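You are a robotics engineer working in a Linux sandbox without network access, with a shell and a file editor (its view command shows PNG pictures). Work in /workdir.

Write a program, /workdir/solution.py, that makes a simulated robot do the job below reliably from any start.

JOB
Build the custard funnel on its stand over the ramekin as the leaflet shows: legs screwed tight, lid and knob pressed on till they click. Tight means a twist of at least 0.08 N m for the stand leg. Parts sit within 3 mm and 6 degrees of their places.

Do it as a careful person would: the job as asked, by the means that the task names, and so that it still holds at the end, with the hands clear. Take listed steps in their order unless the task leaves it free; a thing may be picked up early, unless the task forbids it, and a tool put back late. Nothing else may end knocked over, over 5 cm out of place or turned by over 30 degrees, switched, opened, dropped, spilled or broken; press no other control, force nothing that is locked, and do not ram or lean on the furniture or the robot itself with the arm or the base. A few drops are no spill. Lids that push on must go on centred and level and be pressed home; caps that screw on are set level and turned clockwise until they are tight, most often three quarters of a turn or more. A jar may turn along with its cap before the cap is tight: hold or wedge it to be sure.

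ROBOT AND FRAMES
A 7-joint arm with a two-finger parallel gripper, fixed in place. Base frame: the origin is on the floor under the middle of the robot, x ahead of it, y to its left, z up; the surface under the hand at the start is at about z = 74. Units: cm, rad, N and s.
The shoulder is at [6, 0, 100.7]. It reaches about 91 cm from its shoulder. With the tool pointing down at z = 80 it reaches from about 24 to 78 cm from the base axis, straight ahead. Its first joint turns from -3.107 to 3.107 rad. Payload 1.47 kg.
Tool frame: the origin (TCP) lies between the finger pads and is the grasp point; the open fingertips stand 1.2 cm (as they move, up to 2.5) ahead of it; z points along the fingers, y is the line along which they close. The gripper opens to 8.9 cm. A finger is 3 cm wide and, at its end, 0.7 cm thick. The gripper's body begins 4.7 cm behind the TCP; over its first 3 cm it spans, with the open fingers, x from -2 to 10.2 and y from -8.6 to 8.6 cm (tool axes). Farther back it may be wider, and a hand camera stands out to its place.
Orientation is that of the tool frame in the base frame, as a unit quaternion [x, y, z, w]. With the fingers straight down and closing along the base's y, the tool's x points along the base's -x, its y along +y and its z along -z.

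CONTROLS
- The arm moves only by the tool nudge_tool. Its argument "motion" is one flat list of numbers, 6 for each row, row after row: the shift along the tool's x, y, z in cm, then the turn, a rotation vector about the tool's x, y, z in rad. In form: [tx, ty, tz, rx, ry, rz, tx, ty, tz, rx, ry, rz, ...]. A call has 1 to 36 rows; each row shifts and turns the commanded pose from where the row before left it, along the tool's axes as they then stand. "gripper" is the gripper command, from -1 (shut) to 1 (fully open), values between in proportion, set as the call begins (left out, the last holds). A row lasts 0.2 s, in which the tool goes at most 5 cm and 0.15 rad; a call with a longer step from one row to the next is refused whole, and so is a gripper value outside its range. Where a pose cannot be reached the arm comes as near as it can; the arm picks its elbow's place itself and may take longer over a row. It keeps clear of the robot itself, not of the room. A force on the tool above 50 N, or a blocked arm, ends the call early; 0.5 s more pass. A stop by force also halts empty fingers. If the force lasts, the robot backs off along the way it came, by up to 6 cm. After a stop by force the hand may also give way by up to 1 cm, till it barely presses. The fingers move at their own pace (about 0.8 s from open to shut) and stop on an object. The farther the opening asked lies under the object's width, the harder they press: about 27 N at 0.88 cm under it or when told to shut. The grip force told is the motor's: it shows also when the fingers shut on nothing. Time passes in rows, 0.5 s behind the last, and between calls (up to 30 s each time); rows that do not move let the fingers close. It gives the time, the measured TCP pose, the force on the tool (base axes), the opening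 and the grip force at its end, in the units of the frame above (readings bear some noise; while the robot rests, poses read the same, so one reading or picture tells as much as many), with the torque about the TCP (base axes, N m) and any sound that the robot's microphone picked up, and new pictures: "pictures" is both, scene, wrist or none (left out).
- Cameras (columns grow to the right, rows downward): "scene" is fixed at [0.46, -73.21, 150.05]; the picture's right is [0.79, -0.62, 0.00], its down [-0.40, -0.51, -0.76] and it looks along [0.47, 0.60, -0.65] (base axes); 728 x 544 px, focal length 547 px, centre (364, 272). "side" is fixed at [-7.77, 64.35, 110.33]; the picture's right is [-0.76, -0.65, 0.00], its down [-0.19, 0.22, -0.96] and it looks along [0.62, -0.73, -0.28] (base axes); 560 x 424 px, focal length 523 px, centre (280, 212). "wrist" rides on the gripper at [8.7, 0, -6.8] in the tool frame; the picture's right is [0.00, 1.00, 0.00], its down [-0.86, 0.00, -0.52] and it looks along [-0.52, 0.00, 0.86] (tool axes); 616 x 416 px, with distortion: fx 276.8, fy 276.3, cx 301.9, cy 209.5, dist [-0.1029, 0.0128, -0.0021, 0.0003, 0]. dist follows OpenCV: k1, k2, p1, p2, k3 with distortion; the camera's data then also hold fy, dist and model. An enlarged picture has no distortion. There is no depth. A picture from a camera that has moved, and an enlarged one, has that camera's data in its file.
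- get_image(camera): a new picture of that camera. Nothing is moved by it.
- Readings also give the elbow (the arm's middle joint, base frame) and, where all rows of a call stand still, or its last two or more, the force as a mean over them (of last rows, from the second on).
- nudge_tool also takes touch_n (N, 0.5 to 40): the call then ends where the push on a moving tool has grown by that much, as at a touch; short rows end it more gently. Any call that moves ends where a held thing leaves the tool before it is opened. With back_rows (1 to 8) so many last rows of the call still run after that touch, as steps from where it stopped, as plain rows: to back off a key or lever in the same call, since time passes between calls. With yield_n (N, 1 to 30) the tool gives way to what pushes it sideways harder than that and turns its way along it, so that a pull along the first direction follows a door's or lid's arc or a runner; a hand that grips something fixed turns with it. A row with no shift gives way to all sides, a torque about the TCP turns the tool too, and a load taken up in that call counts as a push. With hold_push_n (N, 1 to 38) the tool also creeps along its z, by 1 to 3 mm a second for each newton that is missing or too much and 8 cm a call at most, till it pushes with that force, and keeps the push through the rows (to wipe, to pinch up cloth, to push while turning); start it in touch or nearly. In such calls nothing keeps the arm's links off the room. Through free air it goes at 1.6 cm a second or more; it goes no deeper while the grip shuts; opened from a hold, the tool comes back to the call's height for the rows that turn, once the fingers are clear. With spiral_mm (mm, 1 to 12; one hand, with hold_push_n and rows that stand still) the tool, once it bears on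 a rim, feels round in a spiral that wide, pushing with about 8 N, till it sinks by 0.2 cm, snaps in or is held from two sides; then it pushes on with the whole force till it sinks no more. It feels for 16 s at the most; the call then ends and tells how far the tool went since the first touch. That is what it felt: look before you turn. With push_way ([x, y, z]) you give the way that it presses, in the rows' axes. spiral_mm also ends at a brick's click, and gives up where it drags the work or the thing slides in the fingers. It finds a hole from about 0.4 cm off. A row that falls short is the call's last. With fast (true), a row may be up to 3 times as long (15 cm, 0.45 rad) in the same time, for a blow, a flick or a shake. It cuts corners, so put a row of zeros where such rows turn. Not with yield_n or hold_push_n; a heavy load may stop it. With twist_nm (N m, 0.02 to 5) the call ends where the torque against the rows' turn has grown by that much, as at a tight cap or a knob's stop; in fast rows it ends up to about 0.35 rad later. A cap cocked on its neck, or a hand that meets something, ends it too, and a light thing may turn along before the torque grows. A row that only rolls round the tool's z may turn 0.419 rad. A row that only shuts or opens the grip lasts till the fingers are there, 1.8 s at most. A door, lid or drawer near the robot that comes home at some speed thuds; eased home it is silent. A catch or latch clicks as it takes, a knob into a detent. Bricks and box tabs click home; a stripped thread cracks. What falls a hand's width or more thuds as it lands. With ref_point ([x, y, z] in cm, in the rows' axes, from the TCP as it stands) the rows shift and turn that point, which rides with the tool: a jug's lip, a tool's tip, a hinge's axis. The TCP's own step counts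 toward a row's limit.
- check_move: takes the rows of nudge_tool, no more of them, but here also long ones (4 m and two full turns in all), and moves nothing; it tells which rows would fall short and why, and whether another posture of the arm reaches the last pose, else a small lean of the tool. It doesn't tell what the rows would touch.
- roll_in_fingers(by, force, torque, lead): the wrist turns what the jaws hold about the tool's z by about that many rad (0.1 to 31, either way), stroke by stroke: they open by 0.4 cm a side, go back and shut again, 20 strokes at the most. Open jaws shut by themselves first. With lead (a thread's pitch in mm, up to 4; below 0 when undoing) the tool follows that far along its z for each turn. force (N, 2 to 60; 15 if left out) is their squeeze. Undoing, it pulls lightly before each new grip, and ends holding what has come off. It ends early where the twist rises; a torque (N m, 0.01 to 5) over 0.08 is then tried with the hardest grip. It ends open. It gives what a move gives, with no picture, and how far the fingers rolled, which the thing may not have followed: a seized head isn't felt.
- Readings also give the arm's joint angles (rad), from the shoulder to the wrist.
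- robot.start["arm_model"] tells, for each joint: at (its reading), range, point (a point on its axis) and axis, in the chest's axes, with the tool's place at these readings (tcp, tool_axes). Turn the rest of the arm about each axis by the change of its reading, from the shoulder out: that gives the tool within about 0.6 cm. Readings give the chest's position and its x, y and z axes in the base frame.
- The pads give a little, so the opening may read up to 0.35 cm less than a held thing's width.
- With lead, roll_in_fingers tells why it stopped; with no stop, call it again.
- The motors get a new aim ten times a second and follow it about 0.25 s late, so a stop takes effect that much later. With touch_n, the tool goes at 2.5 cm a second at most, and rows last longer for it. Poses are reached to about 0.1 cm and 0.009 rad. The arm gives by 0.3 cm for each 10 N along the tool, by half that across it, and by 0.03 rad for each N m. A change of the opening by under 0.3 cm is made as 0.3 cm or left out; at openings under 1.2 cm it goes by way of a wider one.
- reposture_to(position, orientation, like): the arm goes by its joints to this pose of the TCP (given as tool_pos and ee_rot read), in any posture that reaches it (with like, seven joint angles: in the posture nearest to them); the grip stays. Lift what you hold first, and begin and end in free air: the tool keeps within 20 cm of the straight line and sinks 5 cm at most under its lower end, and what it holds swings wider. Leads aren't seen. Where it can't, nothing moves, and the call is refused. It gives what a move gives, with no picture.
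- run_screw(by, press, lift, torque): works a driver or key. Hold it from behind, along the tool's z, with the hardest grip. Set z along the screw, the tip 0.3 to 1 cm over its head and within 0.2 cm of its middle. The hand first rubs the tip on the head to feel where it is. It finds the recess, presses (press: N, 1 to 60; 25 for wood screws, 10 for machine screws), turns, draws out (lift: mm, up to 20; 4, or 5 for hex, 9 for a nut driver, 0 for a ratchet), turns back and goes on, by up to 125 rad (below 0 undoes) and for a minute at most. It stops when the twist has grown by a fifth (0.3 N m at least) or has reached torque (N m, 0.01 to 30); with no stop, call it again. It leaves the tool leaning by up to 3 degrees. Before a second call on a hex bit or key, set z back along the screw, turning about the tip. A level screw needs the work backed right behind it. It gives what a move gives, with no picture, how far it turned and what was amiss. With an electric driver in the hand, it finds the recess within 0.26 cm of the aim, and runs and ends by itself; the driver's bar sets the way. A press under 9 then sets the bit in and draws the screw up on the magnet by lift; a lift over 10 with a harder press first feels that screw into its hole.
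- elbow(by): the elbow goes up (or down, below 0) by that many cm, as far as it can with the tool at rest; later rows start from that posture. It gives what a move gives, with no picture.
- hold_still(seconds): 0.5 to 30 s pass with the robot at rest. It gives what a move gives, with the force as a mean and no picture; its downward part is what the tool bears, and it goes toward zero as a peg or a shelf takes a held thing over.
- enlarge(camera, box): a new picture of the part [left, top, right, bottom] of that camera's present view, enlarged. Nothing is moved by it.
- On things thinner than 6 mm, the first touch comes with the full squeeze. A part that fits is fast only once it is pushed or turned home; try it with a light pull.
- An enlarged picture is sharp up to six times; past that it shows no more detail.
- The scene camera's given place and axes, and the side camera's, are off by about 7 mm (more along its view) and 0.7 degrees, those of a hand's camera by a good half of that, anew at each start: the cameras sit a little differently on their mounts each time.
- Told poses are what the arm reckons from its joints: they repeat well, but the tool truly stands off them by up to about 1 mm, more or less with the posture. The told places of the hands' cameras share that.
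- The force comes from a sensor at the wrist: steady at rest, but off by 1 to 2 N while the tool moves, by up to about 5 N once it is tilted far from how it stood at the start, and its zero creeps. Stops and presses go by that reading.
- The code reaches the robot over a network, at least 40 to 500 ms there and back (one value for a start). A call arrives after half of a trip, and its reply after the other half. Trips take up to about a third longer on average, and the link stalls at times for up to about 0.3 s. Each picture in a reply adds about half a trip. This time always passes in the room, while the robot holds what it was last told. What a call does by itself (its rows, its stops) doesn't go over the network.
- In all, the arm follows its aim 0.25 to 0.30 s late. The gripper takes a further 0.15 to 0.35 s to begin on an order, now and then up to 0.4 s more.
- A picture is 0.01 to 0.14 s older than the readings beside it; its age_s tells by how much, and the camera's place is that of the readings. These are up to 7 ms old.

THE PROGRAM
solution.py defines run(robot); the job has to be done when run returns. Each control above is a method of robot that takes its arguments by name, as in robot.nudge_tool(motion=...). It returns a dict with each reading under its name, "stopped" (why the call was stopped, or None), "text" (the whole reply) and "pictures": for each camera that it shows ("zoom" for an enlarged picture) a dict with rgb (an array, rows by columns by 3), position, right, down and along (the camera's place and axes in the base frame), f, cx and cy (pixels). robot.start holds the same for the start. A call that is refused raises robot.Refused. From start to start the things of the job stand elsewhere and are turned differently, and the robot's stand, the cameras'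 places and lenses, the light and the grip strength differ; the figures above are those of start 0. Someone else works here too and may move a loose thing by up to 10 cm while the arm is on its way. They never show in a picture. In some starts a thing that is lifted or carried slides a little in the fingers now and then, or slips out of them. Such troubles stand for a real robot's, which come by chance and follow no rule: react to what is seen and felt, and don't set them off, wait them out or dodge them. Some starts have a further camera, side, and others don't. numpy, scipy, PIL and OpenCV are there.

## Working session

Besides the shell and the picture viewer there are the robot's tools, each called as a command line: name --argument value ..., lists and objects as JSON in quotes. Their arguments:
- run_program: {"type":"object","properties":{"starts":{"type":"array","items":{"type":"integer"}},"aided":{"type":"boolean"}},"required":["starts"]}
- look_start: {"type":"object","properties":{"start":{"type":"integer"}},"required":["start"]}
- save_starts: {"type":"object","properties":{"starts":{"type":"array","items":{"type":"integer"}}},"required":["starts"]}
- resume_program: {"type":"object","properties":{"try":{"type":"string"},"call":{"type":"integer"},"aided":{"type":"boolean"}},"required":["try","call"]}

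Start 0 reads:
clock: 0.0
tool_pos: [45.96, 27.21, 102.1]
ee_rot: [-0.001, 1.0, 0.0, 0.0]
wrist_force: [0.0, 0.0, 0.0]
ft_torque: [0.0, 0.0, 0.0]
width: 8.87
grasp_force: 0.1
joint angles: [0.538, 0.017, 0.059, 1.866, -0.002, 1.258, -2.545]
elbow: [10.8, 3.19, 129.92]
chest position: [0.0, 0.03, 100.71]
chest axes: [[1.0, 0.0004, 0.0], [-0.0004, 1.0, 0.0], [0.0, 0.0, 1.0]]
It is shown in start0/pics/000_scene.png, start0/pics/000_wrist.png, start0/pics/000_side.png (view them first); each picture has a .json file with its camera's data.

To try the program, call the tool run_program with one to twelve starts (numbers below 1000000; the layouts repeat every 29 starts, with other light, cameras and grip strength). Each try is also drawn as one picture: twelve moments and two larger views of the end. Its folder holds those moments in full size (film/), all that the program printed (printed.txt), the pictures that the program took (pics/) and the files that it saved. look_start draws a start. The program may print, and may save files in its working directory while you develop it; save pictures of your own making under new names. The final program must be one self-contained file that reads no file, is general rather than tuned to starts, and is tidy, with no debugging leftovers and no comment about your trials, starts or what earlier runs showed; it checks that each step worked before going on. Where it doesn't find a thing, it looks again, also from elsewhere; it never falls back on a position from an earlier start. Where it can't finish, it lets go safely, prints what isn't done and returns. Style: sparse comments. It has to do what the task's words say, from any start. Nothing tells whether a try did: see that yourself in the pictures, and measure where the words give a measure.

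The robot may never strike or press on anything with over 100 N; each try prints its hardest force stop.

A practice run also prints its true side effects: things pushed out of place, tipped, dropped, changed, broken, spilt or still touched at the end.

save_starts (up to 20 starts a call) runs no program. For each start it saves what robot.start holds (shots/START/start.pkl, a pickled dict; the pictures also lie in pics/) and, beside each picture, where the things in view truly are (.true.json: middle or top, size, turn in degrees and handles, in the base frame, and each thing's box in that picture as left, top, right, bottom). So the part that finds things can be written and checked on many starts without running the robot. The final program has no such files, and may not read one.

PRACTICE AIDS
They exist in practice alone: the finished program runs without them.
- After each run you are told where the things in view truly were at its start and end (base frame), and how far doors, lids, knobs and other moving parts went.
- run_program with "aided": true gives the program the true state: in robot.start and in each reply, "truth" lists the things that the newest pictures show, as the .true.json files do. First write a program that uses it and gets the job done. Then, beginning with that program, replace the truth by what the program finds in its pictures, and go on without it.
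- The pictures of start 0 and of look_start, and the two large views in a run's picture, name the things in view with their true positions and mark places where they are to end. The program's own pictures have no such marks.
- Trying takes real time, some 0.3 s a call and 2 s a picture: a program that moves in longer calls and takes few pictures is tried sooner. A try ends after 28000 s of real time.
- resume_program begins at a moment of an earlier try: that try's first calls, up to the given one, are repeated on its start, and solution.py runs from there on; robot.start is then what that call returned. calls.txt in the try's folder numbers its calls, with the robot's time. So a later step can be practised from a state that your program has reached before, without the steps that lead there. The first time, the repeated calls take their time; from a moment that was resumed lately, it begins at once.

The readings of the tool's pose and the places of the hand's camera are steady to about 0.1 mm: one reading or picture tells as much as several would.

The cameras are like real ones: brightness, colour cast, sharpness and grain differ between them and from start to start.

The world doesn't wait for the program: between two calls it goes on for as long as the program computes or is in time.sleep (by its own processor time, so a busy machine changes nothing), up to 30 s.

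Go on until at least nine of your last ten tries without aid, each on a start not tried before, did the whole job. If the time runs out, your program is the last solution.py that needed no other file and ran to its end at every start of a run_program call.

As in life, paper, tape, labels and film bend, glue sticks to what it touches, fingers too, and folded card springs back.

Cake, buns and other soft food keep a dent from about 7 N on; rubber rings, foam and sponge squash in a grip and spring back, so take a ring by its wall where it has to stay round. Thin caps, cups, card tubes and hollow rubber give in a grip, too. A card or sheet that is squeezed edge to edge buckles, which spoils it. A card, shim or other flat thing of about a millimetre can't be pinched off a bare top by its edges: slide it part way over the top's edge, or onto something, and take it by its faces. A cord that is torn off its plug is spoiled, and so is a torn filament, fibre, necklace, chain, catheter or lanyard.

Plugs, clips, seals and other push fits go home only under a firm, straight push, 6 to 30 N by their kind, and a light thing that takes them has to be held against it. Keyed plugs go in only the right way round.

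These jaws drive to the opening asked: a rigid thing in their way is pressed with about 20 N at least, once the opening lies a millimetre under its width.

```bash
cd /workdir; ls -laR . | head -50; for f in start0/pics/*.json; do echo $f; cat $f; echo; done; nproc; free -g; python3 -V
```

```text
.:
total 16
drwxr-xr-x  4 agent agent 4096 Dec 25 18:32 .
drwxr-xr-x 22 root  root  4096 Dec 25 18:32 ..
drwxr-xr-x  2 agent agent 4096 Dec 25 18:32 pics
drwxr-xr-x  3 agent agent 4096 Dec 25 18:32 start0

./pics:
total 8
drwxr-xr-x 2 agent agent 4096 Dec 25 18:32 .
drwxr-xr-x 4 agent agent 4096 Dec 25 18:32 ..

./start0:
total 12
drwxr-xr-x 3 agent agent 4096 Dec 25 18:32 .
drwxr-xr-x 4 agent agent 4096 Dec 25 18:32 ..
drwxr-xr-x 2 agent agent 4096 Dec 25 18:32 pics

./start0/pics:
total 1276
drwxr-xr-x 2 agent agent   4096 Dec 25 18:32 .
drwxr-xr-x 3 agent agent   4096 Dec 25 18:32 ..
-rw-r--r-- 1 agent agent    195 Jan  1  1970 000_scene.json
-rw-r--r-- 1 agent agent 596046 Jan  1  1970 000_scene.png
-rw-r--r-- 1 agent agent    196 Jan  1  1970 000_side.json
-rw-r--r-- 1 agent agent 321300 Jan  1  1970 000_side.png
-rw-r--r-- 1 agent agent    269 Jan  1  1970 000_wrist.json
-rw-r--r-- 1 agent agent 361489 Jan  1  1970 000_wrist.png
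start0/pics/000_scene.json
{"position": [0.46, -73.21, 150.05], "right": [0.7884, -0.6152, 0.0], "down": [-0.3994, -0.5118, -0.7606], "along": [0.468, 0.5997, -0.6492], "f": 547.3, "cx": 364.0, "cy": 272.0, "age_s": 0.085}
start0/pics/000_side.json
{"position": [-7.77, 64.35, 110.33], "right": [-0.7589, -0.6512, 0.0], "down": [-0.1853, 0.216, -0.9586], "along": [0.6243, -0.7275, -0.2846], "f": 522.6, "cx": 280.0, "cy": 212.0, "age_s": 0.052}
start0/pics/000_wrist.json
{"position": [37.23, 27.2, 108.92], "right": [-0.0012, 1.0, 0.0001], "down": [0.855, 0.0009, 0.5186], "along": [0.5186, 0.0007, -0.855], "f": 276.8, "cx": 301.9, "cy": 209.5, "fy": 276.3, "dist": [-0.1029, 0.0128, -0.0021, 0.0003, 0], "model": "radial", "age_s": 0.025}
2
               total        used        free      shared  buff/cache   available
Mem:               3           0           3           0           0           3
Swap:              0           0           0
Python 3.13.15
```

View /workdir/start0/pics/000_scene.png

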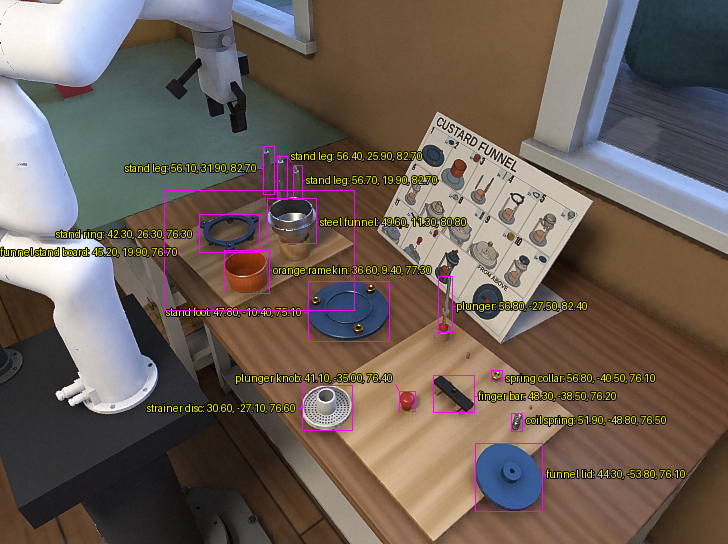

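View /workdir/start0/pics/000_wrist.png

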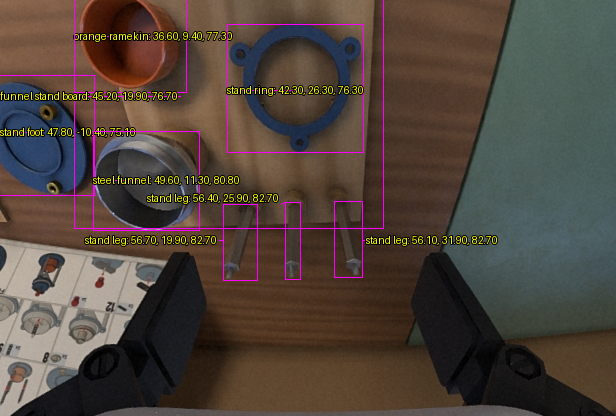

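View /workdir/start0/pics/000_side.png

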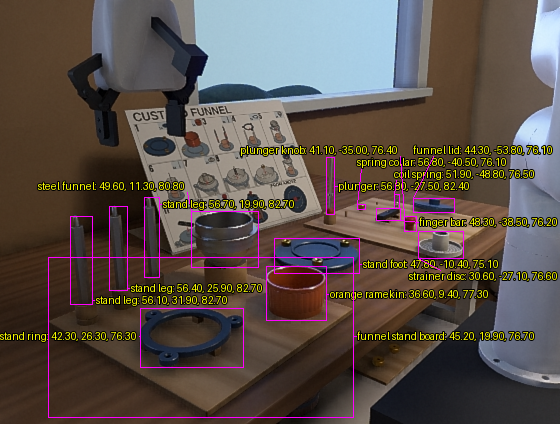

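save_starts --starts '[0,1,2,3,4,5,6,7,8,9,10,11,12,13,14,15,16,17,18,19]'

```text
shots/0: start.pkl, pics/000_scene.true.json, pics/000_wrist.true.json, pics/000_side.true.json
shots/1: start.pkl, pics/000_scene.true.json, pics/000_wrist.true.json, pics/000_side.true.json
shots/2: start.pkl, pics/000_scene.true.json, pics/000_wrist.true.json, pics/000_side.true.json
shots/3: start.pkl, pics/000_scene.true.json, pics/000_wrist.true.json, pics/000_side.true.json
shots/4: start.pkl, pics/000_scene.true.json, pics/000_wrist.true.json, pics/000_side.true.json
shots/5: start.pkl, pics/000_scene.true.json, pics/000_wrist.true.json, pics/000_side.true.json
shots/6: start.pkl, pics/000_scene.true.json, pics/000_wrist.true.json, pics/000_side.true.json
shots/7: start.pkl, pics/000_scene.true.json, pics/000_wrist.true.json, pics/000_side.true.json
shots/8: start.pkl, pics/000_scene.true.json, pics/000_wrist.true.json, pics/000_side.true.json
shots/9: start.pkl, pics/000_scene.true.json, pics/000_wrist.true.json, pics/000_side.true.json
shots/10: start.pkl, pics/000_scene.true.json, pics/000_wrist.true.json, pics/000_side.true.json
shots/11: start.pkl, pics/000_scene.true.json, pics/000_wrist.true.json, pics/000_side.true.json
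shots/12: start.pkl, pics/000_scene.true.json, pics/000_wrist.true.json, pics/000_side.true.json
shots/13: start.pkl, pics/000_scene.true.json, pics/000_wrist.true.json, pics/000_side.true.json
shots/14: start.pkl, pics/000_scene.true.json, pics/000_wrist.true.json, pics/000_side.true.json
shots/15: start.pkl, pics/000_scene.true.json, pics/000_wrist.true.json, pics/000_side.true.json
shots/16: start.pkl, pics/000_scene.true.json, pics/000_wrist.true.json, pics/000_side.true.json
shots/17: start.pkl, pics/000_scene.true.json, pics/000_wrist.true.json, pics/000_side.true.json
shots/18: start.pkl, pics/000_scene.true.json, pics/000_wrist.true.json, pics/000_side.true.json
shots/19: start.pkl, pics/000_scene.true.json, pics/000_wrist.true.json, pics/000_side.true.json
```

```bash
cd /workdir; cat > solution.py <<'E'
import numpy as np, pickle
from PIL import Image
def run(robot):
    print({k:(v if k!='pictures' else None) for k,v in robot.start.items()})
    for i,b in enumerate([[370,100,610,350],[400,110,520,200],[480,140,600,230],[370,170,490,260],[450,200,570,290],[440,250,560,340]]):
        r=robot.enlarge(camera='scene',box=b)
        print(r['text'])
        print({k:(v if k!='rgb' else v.shape) for k,v in r['pictures']['zoom'].items()})
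E
```

```text
(no output)
```

run_program --starts '[0]' --aided true

```text
start 0: the program ran to its end; ended at 1 s after 6 calls; force stops 0; side effects: none; picture: runs/002_start0/film.png
truly, at the start (base frame, cm): stand foot middle [47.8, -10.4, 75.1], turned -81.0 degrees; orange ramekin middle [36.6, 9.4, 77.3], turned 161.0 degrees; stand ring middle [42.3, 26.3, 76.3], turned -87.0 degrees; steel funnel middle [49.6, 11.3, 80.8], turned -87.0 degrees; plunger middle [56.8, -27.5, 82.4], turned -90.0 degrees; strainer disc middle [30.6, -27.1, 76.6], turned 51.0 degrees; coil spring middle [51.9, -48.8, 76.5], turned 110.0 degrees; spring collar middle [56.8, -40.5, 76.1], turned -90.0 degrees; finger bar middle [48.3, -38.5, 76.2], turned -90.0 degrees; stand leg middle [56.1, 31.9, 82.7], turned -87.0 degrees; stand leg middle [56.4, 25.9, 82.7], turned -87.0 degrees; stand leg middle [56.7, 19.9, 82.7], turned -87.0 degrees; funnel lid middle [44.3, -53.8, 76.1], turned 7.0 degrees; plunger knob middle [41.1, -35.0, 76.4], turned -78.0 degrees; funnel stand board middle [45.2, 19.9, 76.7], turned -87.0 degrees
truly, at the end (base frame, cm): stand foot middle [47.8, -10.4, 75.1], turned -81.0 degrees; orange ramekin middle [36.6, 9.4, 77.3], turned 161.0 degrees; stand ring middle [42.3, 26.3, 76.3], turned -87.0 degrees; steel funnel middle [49.6, 11.3, 80.8], turned -87.0 degrees; plunger middle [56.8, -27.5, 82.4], turned -90.0 degrees; strainer disc middle [30.6, -27.1, 76.6], turned 51.0 degrees; coil spring middle [51.9, -48.8, 76.5], turned 110.0 degrees; spring collar middle [56.8, -40.5, 76.1], turned -90.0 degrees; finger bar middle [48.3, -38.5, 76.2], turned -90.0 degrees; stand leg middle [56.1, 31.9, 82.7], turned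 -87.0 degrees; stand leg middle [56.4, 25.9, 82.7], turned -87.0 degrees; stand leg middle [56.7, 19.9, 82.7], turned -87.0 degrees; funnel lid middle [44.3, -53.8, 76.1], turned 7.0 degrees; plunger knob middle [41.1, -35.0, 76.4], turned -78.0 degrees; funnel stand board middle [45.2, 19.9, 76.7], turned -87.0 degrees
434], 'range': [[-3.05433, 3.05433], [-2.02458, 2.05949], [-3.05433, 3.05433], [-0.05236, 3.15905], [-3.05433, 3.05433], [-1.65806, 3.10669], [-3.05433, 3.05433]], 'point': [[6.0, 0.0, 0.0], [6.0, 0.0, 0.0], [6.42, 0.25, 29.3], [10.76, 3.2, 29.21], [39.68, 22.88, 26.09], [39.68, 22.88, 26.09], [45.96, 27.16, 16.39]], 'axis': [[0.0, 0.0, 1.0], [-0.5122, 0.8589, 0.0], [0.0144, 0.0086, 0.9999], [-0.5626, 0.8267, 0.001], [0.7868, 0.5358, -0.3064], [-0.5629, 0.8265, -0.0001], [0.0005, 0.0001, -1.0]], 'slides': [False, False, False, False, False, False, False], 'tcp': [45.97, 27.17, 1.41], 'tool_axes': [[-1.0, -0.0007, -0.0005], [-0.0007, 1.0, 0.0001], [0.0005, 0.0001, -1.0]]}}
2.18 times; it has an f, cx and cy of its own
{'position': array([  0.46, -73.21, 150.05]), 'right': array([ 0.7884, -0.6152,  0.    ]), 'down': array([-0.3994, -0.5118, -0.7606]), 'along': array([ 0.468 ,  0.5997, -0.6492]), 'f': 1190.9, 'cx': 89.8, 'cy': 374.3, 'age_s': 0.069, 'rgb': (544, 728, 3)}
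6.04 times; it has an f, cx and cy of its own
{'position': array([  0.46, -73.21, 150.05]), 'right': array([ 0.7884, -0.6152,  0.    ]), 'down': array([-0.3994, -0.5118, -0.7606]), 'along': array([ 0.468 ,  0.5997, -0.6492]), 'f': 3307.9, 'cx': -216.3, 'cy': 979.2, 'age_s': 0.056, 'rgb': (544, 728, 3)}
6.04 times; it has an f, cx and cy of its own
{'position': array([  0.46, -73.21, 150.05]), 'right': array([ 0.7884, -0.6152,  0.    ]), 'down': array([-0.3994, -0.5118, -0.7606]), 'along': array([ 0.468 ,  0.5997, -0.6492]), 'f': 3307.9, 'cx': -699.8, 'cy': 797.9, 'age_s': 0.1, 'rgb': (544, 728, 3)}
6.04 times; it has an f, cx and cy of its own
{'position': array([  0.46, -73.21, 150.05]), 'right': array([ 0.7884, -0.6152,  0.    ]), 'down': array([-0.3994, -0.5118, -0.7606]), 'along': array([ 0.468 ,  0.5997, -0.6492]), 'f': 3307.9, 'cx': -34.9, 'cy': 616.5, 'age_s': 0.097, 'rgb': (544, 728, 3)}
6.04 times; it has an f, cx and cy of its own
{'position': array([  0.46, -73.21, 150.05]), 'right': array([ 0.7884, -0.6152,  0.    ]), 'down': array([-0.3994, -0.5118, -0.7606]), 'along': array([ 0.468 ,  0.5997, -0.6492]), 'f': 3307.9, 'cx': -518.5, 'cy': 435.2, 'age_s': 0.075, 'rgb': (544, 728, 3)}
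6.04 times; it has an f, cx and cy of its own
{'position': array([  0.46, -73.21, 150.05]), 'right': array([ 0.7884, -0.6152,  0.    ]), 'down': array([-0.3994, -0.5118, -0.7606]), 'along': array([ 0.468 ,  0.5997, -0.6492]), 'f': 3307.9, 'cx': -458.0, 'cy': 133.0, 'age_s': 0.072, 'rgb': (544, 728, 3)}
```

```bash
cd /workdir; ls -R runs | head -50; cat runs/002_start0/printed.txt | head -c 9000; echo; cat shots/0/pics/000_scene.true.json
```

```text
runs:
002_start0

runs/002_start0:
calls.txt
film
film.png
pics
printed.txt
solution.py

runs/002_start0/film:
00_0s.png
01_0s.png
02_0s.png
03_0s.png
04_0s.png
05_0s.png
06_1s.png
07_1s.png
08_1s.png
09_1s.png
10_1s.png
11_1s.png

runs/002_start0/pics:
000_scene.json
000_scene.png
000_side.json
000_side.png
000_wrist.json
000_wrist.png
001_zoom.json
001_zoom.png
002_zoom.json
002_zoom.png
003_zoom.json
003_zoom.png
004_zoom.json
004_zoom.png
005_zoom.json
005_zoom.png
006_zoom.json
006_zoom.png
{'stopped': None, 'text': 'clock: 0.0\ntool_pos: [45.96, 27.21, 102.1]\nee_rot: [-0.001, 1.0, 0.0, 0.0]\nwrist_force: [0.0, 0.0, 0.0]\nft_torque: [0.0, 0.0, 0.0]\nwidth: 8.87\ngrasp_force: 0.1\njoint angles: [0.538, 0.017, 0.059, 1.866, -0.002, 1.258, -2.545]\nelbow: [10.8, 3.19, 129.92]\nchest position: [0.0, 0.03, 100.71]\nchest axes: [[1.0, 0.0004, 0.0], [-0.0004, 1.0, 0.0], [0.0, 0.0, 1.0]]', 'clock': 0.0, 'tool_pos': [45.96, 27.21, 102.1], 'ee_rot': [-0.001, 1.0, 0.0, 0.0], 'wrist_force': [0.0, 0.0, 0.0], 'ft_torque': [0.0, 0.0, 0.0], 'width': 8.87, 'grasp_force': 0.1, 'joint angles': [0.538, 0.017, 0.059, 1.866, -0.002, 1.258, -2.545], 'elbow': [10.8, 3.19, 129.92], 'chest position': [0.0, 0.03, 100.71], 'chest axes': [[1.0, 0.0004, 0.0], [-0.0004, 1.0, 0.0], [0.0, 0.0, 1.0]], 'truth': [{'name': 'stand foot', 'centre': [47.8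, -10.4, 75.1], 'size': [16.0, 16.0, 2.2], 'yaw': -81.0, 'tilt': 0, 'foot_top_z': [74.0, 76.2]}, {'name': 'orange ramekin', 'centre': [36.6, 9.4, 77.3], 'size': [8.8, 8.6, 4.8], 'yaw': 161.0, 'tilt': 0, 'foot_top_z': [74.9, 79.7]}, {'name': 'stand ring', 'centre': [42.3, 26.3, 76.3], 'size': [13.7, 13.6, 0.8], 'yaw': -87.0, 'tilt': 0, 'foot_top_z': [75.9, 76.7]}, {'name': 'steel funnel', 'centre': [49.6, 11.3, 80.8], 'size': [10.4, 10.4, 11.2], 'yaw': -87.0, 'tilt': 0, 'foot_top_z': [75.2, 86.4]}, {'name': 'plunger', 'centre': [56.8, -27.5, 82.4], 'size': [1.8, 1.8, 14.9], 'yaw': -90.0, 'tilt': 0, 'foot_top_z': [75.0, 89.9]}, {'name': 'strainer disc', 'centre': [30.6, -27.1, 76.6], 'size': [8.2, 8.2, 3.5], 'yaw': 51.0, 'tilt': 0, 'foot_top_z': [74.9, 78.4]}, {'name': 'coil spring', 'centre': [51.9, -48.8, 76.5], 'size': [1.2, 1.2, 3.2], 'yaw': 110.0, 'tilt': 0, 'foot_top_z': [74.9, 78.1]}, {'name': 'spring collar', 'centre': [56.8, -40.5, 76.1], 'size': [1.8, 1.8, 0.8], 'yaw': -90.0, 'tilt': 0, 'foot_top_z': [75.7, 76.5]}, {'name': 'finger bar', 'centre': [48.3, -38.5, 76.2], 'size': [7.6, 1.8, 1.0], 'yaw': -90.0, 'tilt': 0, 'foot_top_z': [75.7, 76.7]}, {'name': 'stand leg', 'centre': [56.1, 31.9, 82.7], 'size': [1.4, 1.6, 15.4], 'yaw': -87.0, 'tilt': 0, 'foot_top_z': [75.0, 90.4]}, {'name': 'stand leg', 'centre': [56.4, 25.9, 82.7], 'size': [1.4, 1.6, 15.4], 'yaw': -87.0, 'tilt': 0, 'foot_top_z': [75.0, 90.4]}, {'name': 'stand leg', 'centre': [56.7, 19.9, 82.7], 'size': [1.4, 1.6, 15.4], 'yaw': -87.0, 'tilt': 0, 'foot_top_z': [75.0, 90.4]}, {'name': 'funnel lid', 'centre': [44.3, -53.8, 76.1], 'size': [9.7, 9.7, 2.4], 'yaw': 7.0, 'tilt': 11, 'foot_top_z': [73.9, 78.2]}, {'name': 'plunger knob', 'centre': [41.1, -35.0, 76.4], 'size': [2.7, 2.7, 3.0], 'yaw': -78.0, 'tilt':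 0, 'foot_top_z': [74.9, 77.9]}, {'name': 'funnel stand board', 'centre': [45.2, 19.9, 76.7], 'size': [30.0, 32.0, 5.5], 'yaw': -87.0, 'tilt': 0, 'foot_top_z': [74.0, 79.5]}], 'pictures': None, 'arm_model': {'at': [0.53774, 0.01676, 0.05969, 1.86541, -0.00122, 1.25891, -2.54434], 'range': [[-3.05433, 3.05433], [-2.02458, 2.05949], [-3.05433, 3.05433], [-0.05236, 3.15905], [-3.05433, 3.05433], [-1.65806, 3.10669], [-3.05433, 3.05433]], 'point': [[6.0, 0.0, 0.0], [6.0, 0.0, 0.0], [6.42, 0.25, 29.3], [10.76, 3.2, 29.21], [39.68, 22.88, 26.09], [39.68, 22.88, 26.09], [45.96, 27.16, 16.39]], 'axis': [[0.0, 0.0, 1.0], [-0.5122, 0.8589, 0.0], [0.0144, 0.0086, 0.9999], [-0.5626, 0.8267, 0.001], [0.7868, 0.5358, -0.3064], [-0.5629, 0.8265, -0.0001], [0.0005, 0.0001, -1.0]], 'slides': [False, False, False, False, False, False, False], 'tcp': [45.97, 27.17, 1.41], 'tool_axes': [[-1.0, -0.0007, -0.0005], [-0.0007, 1.0, 0.0001], [0.0005, 0.0001, -1.0]]}}
2.18 times; it has an f, cx and cy of its own
{'position': array([  0.46, -73.21, 150.05]), 'right': array([ 0.7884, -0.6152,  0.    ]), 'down': array([-0.3994, -0.5118, -0.7606]), 'along': array([ 0.468 ,  0.5997, -0.6492]), 'f': 1190.9, 'cx': 89.8, 'cy': 374.3, 'age_s': 0.069, 'rgb': (544, 728, 3)}
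6.04 times; it has an f, cx and cy of its own
{'position': array([  0.46, -73.21, 150.05]), 'right': array([ 0.7884, -0.6152,  0.    ]), 'down': array([-0.3994, -0.5118, -0.7606]), 'along': array([ 0.468 ,  0.5997, -0.6492]), 'f': 3307.9, 'cx': -216.3, 'cy': 979.2, 'age_s': 0.056, 'rgb': (544, 728, 3)}
6.04 times; it has an f, cx and cy of its own
{'position': array([  0.46, -73.21, 150.05]), 'right': array([ 0.7884, -0.6152,  0.    ]), 'down': array([-0.3994, -0.5118, -0.7606]), 'along': array([ 0.468 ,  0.5997, -0.6492]), 'f': 3307.9, 'cx': -699.8, 'cy': 797.9, 'age_s': 0.1, 'rgb': (544, 728, 3)}
6.04 times; it has an f, cx and cy of its own
{'position': array([  0.46, -73.21, 150.05]), 'right': array([ 0.7884, -0.6152,  0.    ]), 'down': array([-0.3994, -0.5118, -0.7606]), 'along': array([ 0.468 ,  0.5997, -0.6492]), 'f': 3307.9, 'cx': -34.9, 'cy': 616.5, 'age_s': 0.097, 'rgb': (544, 728, 3)}
6.04 times; it has an f, cx and cy of its own
{'position': array([  0.46, -73.21, 150.05]), 'right': array([ 0.7884, -0.6152,  0.    ]), 'down': array([-0.3994, -0.5118, -0.7606]), 'along': array([ 0.468 ,  0.5997, -0.6492]), 'f': 3307.9, 'cx': -518.5, 'cy': 435.2, 'age_s': 0.075, 'rgb': (544, 728, 3)}
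6.04 times; it has an f, cx and cy of its own
{'position': array([  0.46, -73.21, 150.05]), 'right': array([ 0.7884, -0.6152,  0.    ]), 'down': array([-0.3994, -0.5118, -0.7606]), 'along': array([ 0.468 ,  0.5997, -0.6492]), 'f': 3307.9, 'cx': -458.0, 'cy': 133.0, 'age_s': 0.072, 'rgb': (544, 728, 3)}

{"time_s": 0.0, "things": [{"name": "stand foot", "centre": [47.8, -10.4, 75.1], "size": [16.0, 16.0, 2.2], "yaw": -81.0, "tilt": 0, "foot_top_z": [74.0, 76.2], "box": [308, 281, 389, 341]}, {"name": "orange ramekin", "centre": [36.6, 9.4, 77.3], "size": [8.8, 8.6, 4.8], "yaw": 161.0, "tilt": 0, "foot_top_z": [74.9, 79.7], "box": [224, 250, 269, 293]}, {"name": "stand ring", "centre": [42.3, 26.3, 76.3], "size": [13.7, 13.6, 0.8], "yaw": -87.0, "tilt": 0, "foot_top_z": [75.9, 76.7], "box": [199, 214, 259, 252]}, {"name": "steel funnel", "centre": [49.6, 11.3, 80.8], "size": [10.4, 10.4, 11.2], "yaw": -87.0, "tilt": 0, "foot_top_z": [75.2, 86.4], "box": [267, 198, 316, 243]}, {"name": "plunger", "centre": [56.8, -27.5, 82.4], "size": [1.8, 1.8, 14.9], "yaw": -90.0, "tilt": 0, "foot_top_z": [75.0, 89.9], "box": [438, 276, 452, 332]}, {"name": "strainer disc", "centre": [30.6, -27.1, 76.6], "size": [8.2, 8.2, 3.5], "yaw": 51.0, "tilt": 0, "foot_top_z": [74.9, 78.4], "box": [302, 385, 352, 430]}, {"name": "coil spring", "centre": [51.9, -48.8, 76.5], "size": [1.2, 1.2, 3.2], "yaw": 110.0, "tilt": 0, "foot_top_z": [74.9, 78.1], "box": [511, 413, 522, 431]}, {"name": "spring collar", "centre": [56.8, -40.5, 76.1], "size": [1.8, 1.8, 0.8], "yaw": -90.0, "tilt": 0, "foot_top_z": [75.7, 76.5], "box": [491, 370, 502, 381]}, {"name": "finger bar", "centre": [48.3, -38.5, 76.2], "size": [7.6, 1.8, 1.0], "yaw": -90.0, "tilt": 0, "foot_top_z": [75.7, 76.7], "box": [433, 375, 474, 412]},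 {"name": "stand leg", "centre": [56.1, 31.9, 82.7], "size": [1.4, 1.6, 15.4], "yaw": -87.0, "tilt": 0, "foot_top_z": [75.0, 90.4], "box": [263, 146, 274, 194]}, {"name": "stand leg", "centre": [56.4, 25.9, 82.7], "size": [1.4, 1.6, 15.4], "yaw": -87.0, "tilt": 0, "foot_top_z": [75.0, 90.4], "box": [277, 156, 287, 199]}, {"name": "stand leg", "centre": [56.7, 19.9, 82.7], "size": [1.4, 1.6, 15.4], "yaw": -87.0, "tilt": 0, "foot_top_z": [75.0, 90.4], "box": [293, 165, 302, 199]}, {"name": "funnel lid", "centre": [44.3, -53.8, 76.1], "size": [9.7, 9.7, 2.4], "yaw": 7.0, "tilt": 11, "foot_top_z": [73.9, 78.2], "box": [475, 443, 542, 511]}, {"name": "plunger knob", "centre": [41.1, -35.0, 76.4], "size": [2.7, 2.7, 3.0], "yaw": -78.0, "tilt": 0, "foot_top_z": [74.9, 77.9], "box": [399, 391, 415, 411]}, {"name": "funnel stand board", "centre": [45.2, 19.9, 76.7], "size": [30.0, 32.0, 5.5], "yaw": -87.0, "tilt": 0, "foot_top_z": [74.0, 79.5], "box": [164, 190, 354, 310]}]}
```

View /workdir/runs/002_start0/pics/001_zoom.png

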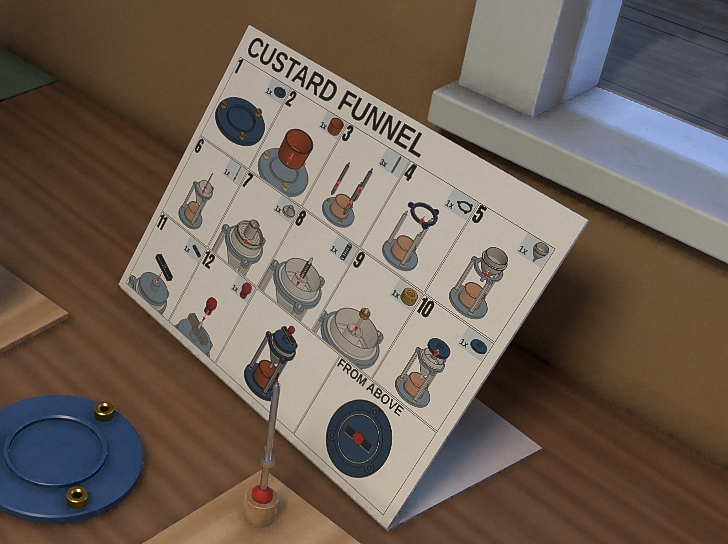

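View /workdir/runs/002_start0/film.png

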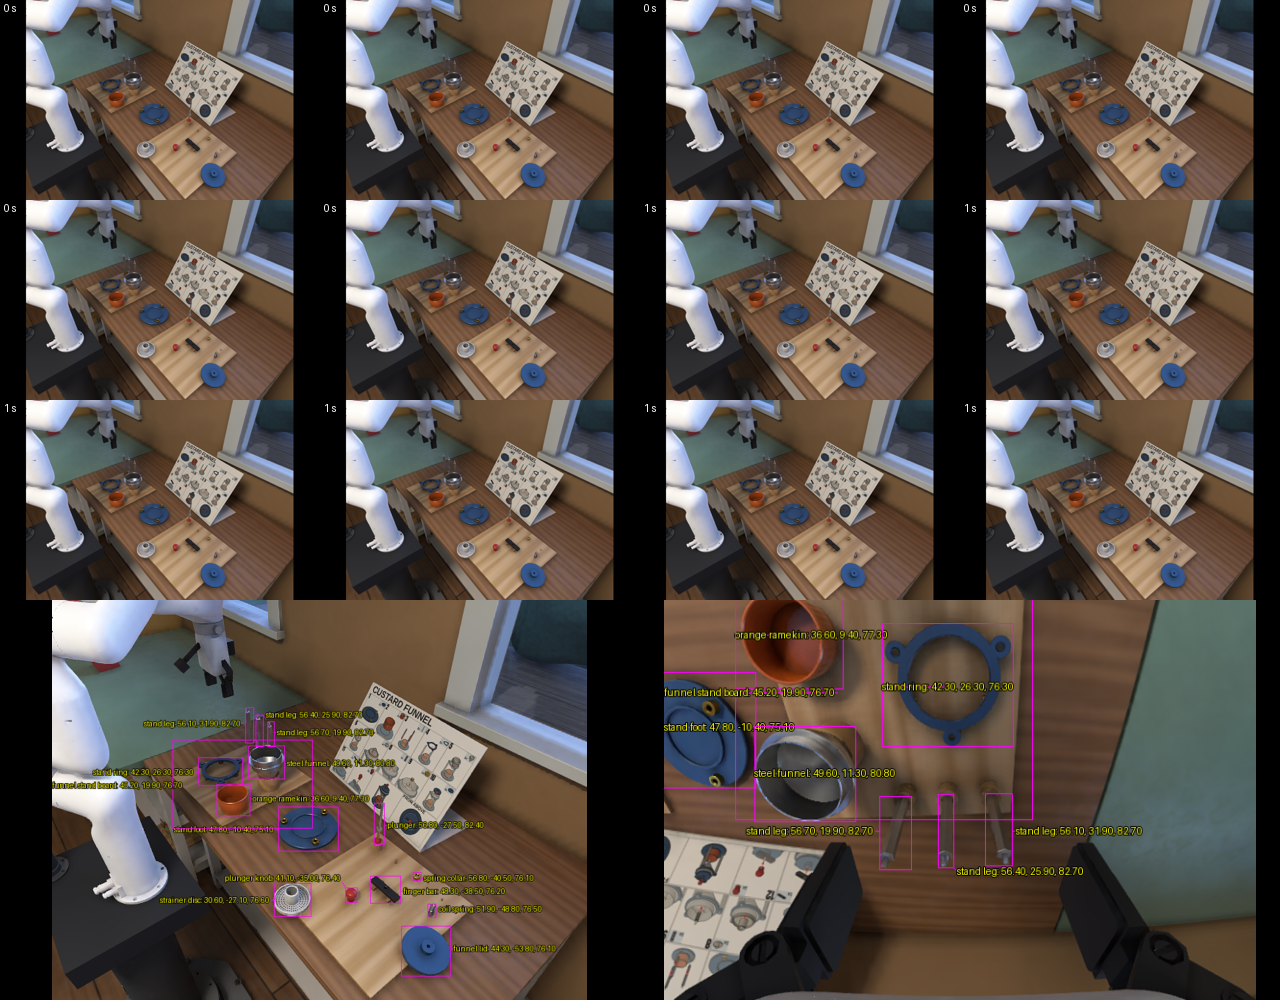

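```bash
cd /workdir; cat > summ.py <<'E'
import pickle, json, glob
for s in range(20):
    d=pickle.load(open(f'shots/{s}/start.pkl','rb'))
    th={}
    for c in d['pictures']:
        for t in json.load(open(f'shots/{s}/pics/000_{c}.true.json'))['things']:
            th[(t['name'],tuple(t['centre']))]=t
    print('START',s,d['tool_pos'],d['ee_rot'],list(d['pictures']),d['chest position'], d['pictures']['scene']['position'])
    print('   '+'; '.join(f"{t['name'].split()[-1]} {t['centre']} y{t['yaw']:.0f}"+(f" T{t['tilt']}" if t['tilt'] else '') for k,t in sorted(th.items())))
E
python3 summ.py
python3 - <<'E'
from PIL import Image
W=Image.new('RGB',(728*3,544*3))
for i in range(9):
    W.paste(Image.open(f'/workdir/shots/{i+1}/pics/000_scene.png'),((i%3)*728,(i//3)*544))
W.save('/workdir/pics/m1.png')
E
```

```text
START 0 [45.96, 27.21, 102.1] [-0.001, 1.0, 0.0, 0.0] ['scene', 'wrist', 'side'] [0.0, 0.03, 100.71] [  0.46 -73.21 150.05]
   spring [51.9, -48.8, 76.5] y110; bar [48.3, -38.5, 76.2] y-90; lid [44.3, -53.8, 76.1] y7 T11; board [45.2, 19.9, 76.7] y-87; ramekin [36.6, 9.4, 77.3] y161; plunger [56.8, -27.5, 82.4] y-90; knob [41.1, -35.0, 76.4] y-78; collar [56.8, -40.5, 76.1] y-90; foot [47.8, -10.4, 75.1] y-81; leg [56.1, 31.9, 82.7] y-87; leg [56.4, 25.9, 82.7] y-87; leg [56.7, 19.9, 82.7] y-87; ring [42.3, 26.3, 76.3] y-87; funnel [49.6, 11.3, 80.8] y-87; disc [30.6, -27.1, 76.6] y51
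START 1 [27.51, 41.75, 108.7] [0.0, 1.0, 0.0, 0.0] ['scene', 'wrist', 'side'] [0.0, 0.01, 100.69] [ 54.09 -30.08 156.33]
   spring [73.2, 12.9, 76.5] y96; bar [61.4, 21.1, 76.2] y-45; lid [62.8, 3.8, 76.1] y149; board [17.6, 59.4, 76.7] y-45; ramekin [16.9, 46.0, 77.3] y-45; plunger [59.6, 34.9, 82.4] y-45; knob [67.9, 32.7, 76.4] y-2; collar [68.8, 25.7, 76.1] y-45; foot [37.4, 38.5, 75.1] y10; leg [17.6, 75.7, 82.7] y-45; leg [21.9, 71.4, 82.7] y-45; leg [26.1, 67.2, 82.7] y-45; ring [11.2, 62.2, 76.3] y-45; funnel [26.7, 56.0, 80.8] y-45; disc [53.7, 29.3, 76.6] y165
START 2 [46.26, -2.09, 102.18] [-0.001, 1.0, 0.0, 0.0] ['scene', 'wrist', 'side'] [0.0, 0.0, 100.72] [ 75.32 -74.06 152.52]
   spring [51.4, -47.8, 76.5] y178; bar [52.9, -33.3, 76.2] y-84; leaflet [82.6, -9.7, 87.3] y-86; lid [37.2, -45.1, 76.1] y-21; board [50.4, 24.3, 76.7] y-87; ramekin [40.9, 14.8, 77.3] y-87; plunger [60.2, -21.5, 82.4] y-84; knob [64.8, -38.2, 76.4] y-163; collar [61.5, -34.4, 76.1] y-84; foot [54.0, -2.4, 75.1] y-98; leg [61.1, 36.5, 82.7] y-87; leg [61.5, 30.5, 82.7] y-87; leg [61.9, 24.5, 82.7] y-87; ring [47.4, 30.7, 76.3] y-87; funnel [54.9, 15.8, 80.8] y-87; disc [42.9, -23.3, 76.6] y80
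START 3 [41.08, 25.6, 103.68] [0.0, 1.0, 0.0, 0.0] ['scene', 'wrist', 'side'] [-0.03, 0.02, 100.68] [ 21.16 -71.18 154.19]
   spring [62.5, -42.6, 74.6] y-92 T90; bar [48.2, -31.5, 76.2] y-92; lid [51.3, -42.8, 76.1] y175; board [45.8, 21.7, 76.7] y-89; ramekin [32.6, 12.5, 77.3] y161; plunger [57.1, -20.9, 82.4] y-92; knob [64.8, -40.1, 75.5] y-178; collar [56.6, -33.9, 76.1] y-92; foot [39.6, -4.5, 75.1] y-90; leg [57.1, 33.5, 82.7] y-89; leg [57.2, 27.5, 82.7] y-89; leg [57.3, 21.5, 82.7] y-89; ring [43.1, 28.1, 76.3] y-89; funnel [50.0, 13.0, 80.8] y-89; disc [32.8, -25.3, 76.6] y-163
START 4 [42.87, 9.56, 108.6] [0.002, 1.0, 0.001, 0.001] ['scene', 'wrist', 'side'] [-0.02, 0.0, 100.72] [ -25.73 -109.62  158.84]
   spring [38.5, -59.0, 76.5] y28; bar [42.8, -48.8, 76.2] y-90; lid [30.3, -58.0, 76.1] y-105; board [39.2, 8.7, 76.7] y-91; ramekin [29.0, -0.1, 77.3] y-91; plunger [51.3, -37.9, 82.4] y-90; knob [27.9, -47.6, 76.4] y-59; collar [51.3, -50.9, 76.1] y-90; foot [34.5, -18.5, 75.1] y-170; leg [50.6, 7.9, 82.7] y-91; leg [50.8, 13.9, 82.7] y-91; leg [50.9, 19.9, 82.7] y-91; ring [36.8, 15.2, 76.3] y-91; funnel [43.0, -0.2, 80.8] y-91; disc [40.9, -36.9, 76.6] y40
START 5 [39.16, -17.52, 108.71] [0.0, 1.0, 0.0, 0.0] ['scene', 'wrist', 'side'] [0.01, 0.0, 100.71] [-18.36 -58.39 141.26]
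   spring [39.6, -30.5, 76.5] y-86; bar [43.6, -34.1, 76.2] y-86; leaflet [73.4, -9.0, 87.3] y-95; lid [41.5, -45.3, 76.1] y-86; board [40.6, -34.3, 75.6] y-86; ramekin [25.2, 14.2, 77.3] y56; plunger [51.4, -22.6, 82.4] y-86; knob [55.6, -30.6, 76.4] y-99; collar [52.2, -35.6, 76.1] y-86; foot [39.3, -4.2, 75.1] y-108; leg [51.8, 23.0, 82.7] y-90; leg [51.8, 29.0, 82.7] y-90; leg [51.8, 35.0, 82.7] y-90; ring [37.7, 30.0, 76.3] y-90; funnel [44.3, 14.7, 80.8] y-90; disc [27.8, -25.1, 76.6] y-28
START 6 [46.1, -4.77, 104.14] [0.0, 1.0, 0.001, 0.002] ['scene', 'wrist', 'side'] [0.02, -0.01, 100.72] [ -5.78 -74.25 144.96]
   spring [37.9, -39.9, 76.5] y52; bar [42.3, -44.2, 76.2] y-92; leaflet [69.4, -13.3, 87.3] y-91; lid [29.1, -45.6, 76.1] y96; board [40.4, 12.8, 76.7] y-93; ramekin [27.6, 3.9, 77.3] y113; plunger [51.1, -33.4, 82.4] y-92; knob [29.1, -54.4, 76.4] y122; collar [50.7, -46.4, 76.1] y-92; foot [41.8, -15.9, 75.1] y-95; leg [51.9, 11.7, 82.7] y-93; leg [52.2, 17.6, 82.7] y-93; leg [52.6, 23.6, 82.7] y-93; ring [38.3, 19.4, 76.3] y-93; funnel [44.0, 3.8, 80.8] y-93; disc [31.7, -31.6, 76.6] y-77
START 7 [44.49, 5.92, 101.58] [0.0, 1.0, 0.0, 0.0] ['scene', 'wrist', 'side'] [0.01, 0.0, 100.71] [ -1.92 -81.35 138.88]
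   spring [59.7, -36.9, 75.6] y-178; bar [43.3, -38.5, 76.2] y-90; leaflet [69.1, -7.9, 87.3] y-94; lid [29.0, -49.9, 76.1] y-128; board [39.6, 19.6, 76.7] y-89; ramekin [27.4, 8.8, 77.3] y164; plunger [51.8, -27.5, 82.4] y-90; knob [59.8, -47.7, 75.5] y-14; collar [51.8, -40.5, 76.1] y-90; foot [40.1, -10.0, 75.1] y-118; leg [50.9, 31.4, 82.7] y-89; leg [51.0, 25.4, 82.7] y-89; leg [51.1, 19.4, 82.7] y-89; ring [37.0, 26.1, 76.3] y-89; funnel [43.8, 10.9, 80.8] y-89; disc [40.2, -28.9, 76.6] y177
START 8 [31.71, -25.73, 99.79] [0.0, 1.0, 0.0, 0.0] ['scene', 'wrist', 'side'] [0.0, 0.02, 100.7] [  8.92  47.41 153.9 ]
   spring [51.1, -53.0, 76.5] y-158; bar [48.1, -40.6, 76.2] y-93; lid [31.1, -46.9, 76.1] y-2; board [45.1, -40.5, 75.6] y-93; ramekin [33.3, 9.7, 77.3] y35; plunger [57.2, -30.0, 82.4] y-93; knob [68.8, -48.2, 75.2] y-80 T77; collar [56.5, -43.0, 76.1] y-93; foot [48.7, -10.7, 75.1] y-112; leg [56.4, 17.6, 82.7] y-91; leg [56.6, 23.6, 82.7] y-91; leg [56.7, 29.5, 82.7] y-91; ring [42.6, 24.9, 76.3] y-91; funnel [48.7, 9.4, 80.8] y-91; disc [32.9, -30.7, 76.6] y159
START 9 [41.33, 21.02, 105.78] [0.0, 1.0, 0.001, 0.001] ['scene', 'wrist', 'side'] [0.0, -0.0, 100.7] [-58.82  33.39 140.52]
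   spring [37.9, 11.1, 76.5] y151; bar [54.4, 21.1, 76.2] y-47; leaflet [59.5, 54.8, 87.3] y-37; lid [70.7, 21.0, 76.0] y-23 T9; board [52.2, 19.0, 75.6] y-47; ramekin [10.8, 44.8, 77.3] y123; plunger [53.0, 34.9, 82.4] y-47; knob [63.7, 10.7, 76.4] y174; collar [61.9, 25.4, 76.1] y-47; foot [34.0, 40.8, 75.1] y64; leg [12.5, 74.6, 82.7] y-44; leg [16.9, 70.5, 82.7] y-44; leg [21.2, 66.3, 82.7] y-44; ring [6.4, 61.1, 76.3] y-44; funnel [22.0, 55.1, 80.8] y-44; disc [42.8, 24.9, 76.6] y-162
START 10 [45.94, -5.94, 101.7] [-0.003, 1.0, 0.0, 0.0] ['scene', 'wrist', 'side'] [0.01, 0.01, 100.7] [ -15.11 -110.31  156.26]
   spring [65.3, -43.0, 75.6] y105; bar [48.3, -43.5, 76.2] y-90; leaflet [75.7, -7.2, 87.3] y-86; lid [42.9, -55.3, 76.1] y107; board [43.5, 12.2, 76.7] y-88; ramekin [31.2, 2.7, 77.3] y20; plunger [56.8, -32.5, 82.4] y-90; knob [52.7, -48.4, 76.4] y123; collar [56.8, -45.5, 76.1] y-90; foot [46.0, -17.2, 75.1] y76; leg [54.5, 24.2, 82.7] y-88; leg [54.7, 18.2, 82.7] y-88; leg [55.0, 12.2, 82.7] y-88; ring [40.7, 18.6, 76.3] y-88; funnel [47.8, 3.6, 80.8] y-88; disc [40.3, -36.2, 76.6] y12
START 11 [45.66, 3.92, 106.13] [-0.001, 1.0, 0.001, -0.001] ['scene', 'wrist', 'side'] [0.02, -0.01, 100.7] [  2.91  51.05 153.18]
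   spring [34.3, -37.5, 76.5] y73; bar [43.3, -38.5, 76.2] y-90; leaflet [69.4, -6.0, 87.3] y-91; lid [25.2, -43.3, 76.1] y151; board [40.6, 18.3, 76.7] y-91; ramekin [32.5, 11.4, 77.3] y-180; plunger [51.8, -27.5, 82.4] y-90; knob [60.1, -43.4, 75.5] y90; collar [51.8, -40.5, 76.1] y-90; foot [41.1, -9.8, 75.1] y-112; leg [52.1, 17.6, 82.7] y-91; leg [52.2, 23.6, 82.7] y-91; leg [52.3, 29.6, 82.7] y-91; ring [38.2, 24.8, 76.3] y-91; funnel [44.5, 9.4, 80.8] y-91; disc [42.6, -28.3, 76.6] y-94
START 12 [25.83, -41.63, 107.02] [-0.002, 1.0, -0.001, -0.001] ['scene', 'wrist', 'side'] [-0.01, 0.01, 100.69] [ 11.88  37.27 161.9 ]
   spring [60.3, -40.8, 75.6] y-53; bar [43.1, -43.3, 76.2] y-91; lid [31.4, -51.5, 76.1] y-112; board [40.1, -43.3, 75.6] y-91; ramekin [28.4, 5.1, 77.3] y-92; plunger [51.8, -32.5, 82.4] y-91; knob [46.4, -52.0, 76.4] y179; collar [51.6, -45.5, 76.1] y-91; foot [35.2, -15.3, 75.1] y118; leg [50.2, 12.8, 82.7] y-92; leg [50.4, 18.8, 82.7] y-92; leg [50.6, 24.8, 82.7] y-92; ring [36.4, 20.3, 76.3] y-92; funnel [42.4, 4.8, 80.8] y-92; disc [28.4, -37.5, 76.6] y149
START 13 [41.43, 20.3, 104.07] [0.0, 1.0, 0.0, 0.0] ['scene', 'wrist', 'side'] [-0.0, 0.0, 100.7] [-28.69  67.55 137.05]
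   spring [87.8, 11.7, 75.6] y145; bar [65.0, 10.7, 76.2] y-43; leaflet [58.2, 54.0, 87.3] y-46; lid [72.8, 1.1, 76.1] y65; board [62.9, 8.5, 75.6] y-43; ramekin [17.2, 33.8, 77.3] y125; plunger [62.8, 24.4, 82.4] y-43; knob [59.2, -9.6, 76.4] y56; collar [72.3, 15.5, 76.1] y-43; foot [47.1, 32.4, 75.1] y-131; leg [22.8, 64.6, 82.7] y-48; leg [26.8, 60.2, 82.7] y-48; leg [30.8, 55.7, 82.7] y-48; ring [15.6, 51.5, 76.3] y-48; funnel [30.7, 44.5, 80.8] y-48; disc [45.5, 8.9, 76.6] y60
START 14 [36.72, 9.8, 109.49] [0.0, 1.0, 0.0, 0.0] ['scene', 'wrist', 'side'] [0.0, 0.01, 100.69] [ 61.29 -40.59 158.12]
   spring [77.2, -4.9, 76.5] y-37; bar [73.3, 6.8, 76.2] y-40; lid [68.8, -8.3, 76.1] y39; ramekin [30.8, 32.1, 77.3] y-44; plunger [70.4, 20.4, 82.4] y-40; knob [87.7, 2.3, 76.4] y129; collar [80.3, 12.0, 76.1] y-40; foot [51.4, 27.3, 75.1] y-48; leg [30.8, 61.8, 82.7] y-44; leg [35.2, 57.7, 82.7] y-44; leg [39.5, 53.5, 82.7] y-44; ring [24.7, 48.2, 76.3] y-44; funnel [40.3, 42.4, 80.8] y-44; disc [55.5, 4.8, 76.6] y151
START 15 [36.89, 12.4, 100.9] [0.0, 1.0, 0.0, 0.0] ['scene', 'wrist', 'side'] [0.0, -0.01, 100.69] [ 89.4  -44.56 139.48]
   spring [76.1, 9.9, 76.5] y-145; bar [73.6, 6.2, 76.2] y-42; lid [75.5, -6.7, 76.1] y137; board [32.2, 45.2, 76.7] y-47; board [71.6, 4.0, 75.6] y-42; ramekin [30.7, 29.2, 77.3] y41; plunger [71.1, 19.9, 82.4] y-42; knob [83.0, 0.4, 76.4] y43; collar [80.8, 11.2, 76.1] y-42; foot [54.7, 25.6, 75.1] y-41; leg [32.8, 61.5, 82.7] y-47; leg [36.9, 57.1, 82.7] y-47; leg [41.0, 52.7, 82.7] y-47; ring [25.9, 48.3, 76.3] y-47; funnel [41.1, 41.5, 80.8] y-47; disc [59.7, 9.7, 76.6] y129
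START 16 [27.03, -38.8, 104.89] [0.0, 1.0, 0.001, 0.0] ['scene', 'wrist', 'side'] [-0.01, 0.01, 100.7] [  2.47  38.98 158.46]
   spring [52.6, -50.8, 76.5] y4; bar [48.3, -38.5, 76.2] y-90; lid [32.9, -53.9, 75.8] y-42 T8; board [45.3, -38.5, 75.6] y-90; ramekin [29.4, 7.8, 77.3] y12; plunger [56.8, -27.5, 82.4] y-90; knob [65.6, -43.5, 75.5] y169; collar [56.8, -40.5, 76.1] y-90; foot [48.3, -8.3, 75.1] y-87; leg [55.1, 17.7, 82.7] y-92; leg [55.3, 23.7, 82.7] y-92; leg [55.6, 29.7, 82.7] y-92; ring [41.3, 25.3, 76.3] y-92; funnel [47.2, 9.8, 80.8] y-92; disc [29.8, -29.2, 76.6] y36
START 17 [32.26, 37.31, 104.53] [-0.003, 1.0, 0.0, 0.002] ['scene', 'wrist', 'side'] [0.01, -0.0, 100.7] [-27.96  33.41 141.51]
   spring [78.9, 14.5, 76.5] y16; bar [72.3, 3.3, 76.2] y-48; leaflet [67.8, 48.6, 87.3] y-52; lid [73.8, -11.3, 76.1] y-18; board [29.4, 40.7, 76.7] y-40; ramekin [27.0, 26.0, 77.3] y45; plunger [71.3, 17.2, 82.4] y-48; knob [85.1, -0.6, 76.4] y-121; collar [80.0, 7.5, 76.1] y-48; foot [47.9, 19.7, 75.1] y-61; leg [28.1, 56.9, 82.7] y-40; leg [32.6, 53.0, 82.7] y-40; leg [37.2, 49.1, 82.7] y-40; ring [22.8, 42.9, 76.3] y-40; funnel [38.7, 38.0, 80.8] y-40; disc [61.7, 2.4, 76.6] y57
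START 18 [40.56, 14.56, 101.54] [0.001, 1.0, -0.001, 0.0] ['scene', 'wrist', 'side'] [0.02, 0.01, 100.72] [-51.29  55.69 173.11]
   spring [59.7, 9.2, 76.5] y-159; bar [65.0, 9.0, 76.2] y-46; lid [60.9, -9.0, 76.1] y-83; board [62.9, 6.9, 75.6] y-46; ramekin [19.2, 30.7, 77.3] y160; plunger [63.6, 22.8, 82.4] y-46; knob [72.5, 25.6, 75.5] y-45; collar [72.6, 13.4, 76.1] y-46; foot [46.2, 32.8, 75.1] y-164; leg [22.5, 64.9, 82.7] y-45; leg [26.7, 60.7, 82.7] y-45; leg [31.0, 56.4, 82.7] y-45; ring [16.1, 51.4, 76.3] y-45; funnel [31.5, 45.3, 80.8] y-45; disc [47.4, 2.1, 76.6] y-121
START 19 [41.84, 6.26, 101.87] [0.0, 1.0, 0.0, 0.0] ['scene', 'wrist', 'side'] [-0.01, -0.01, 100.7] [-22.91  49.93 136.89]
   spring [74.6, 12.9, 76.5] y15; bar [74.7, 5.7, 76.2] y-46; lid [74.6, -9.0, 76.1] y-100; board [72.6, 3.6, 75.6] y-46; ramekin [32.0, 29.0, 77.3] y-148; plunger [73.2, 19.5, 82.4] y-46; knob [68.2, 5.6, 76.4] y-104; collar [82.2, 10.2, 76.1] y-46; foot [57.0, 30.8, 75.1] y-47; leg [30.4, 60.3, 82.7] y-42; leg [34.9, 56.4, 82.7] y-42; leg [39.4, 52.4, 82.7] y-42; ring [24.8, 46.5, 76.3] y-42; funnel [40.6, 41.3, 80.8] y-42; disc [58.0, 1.7, 76.6] y-124
```

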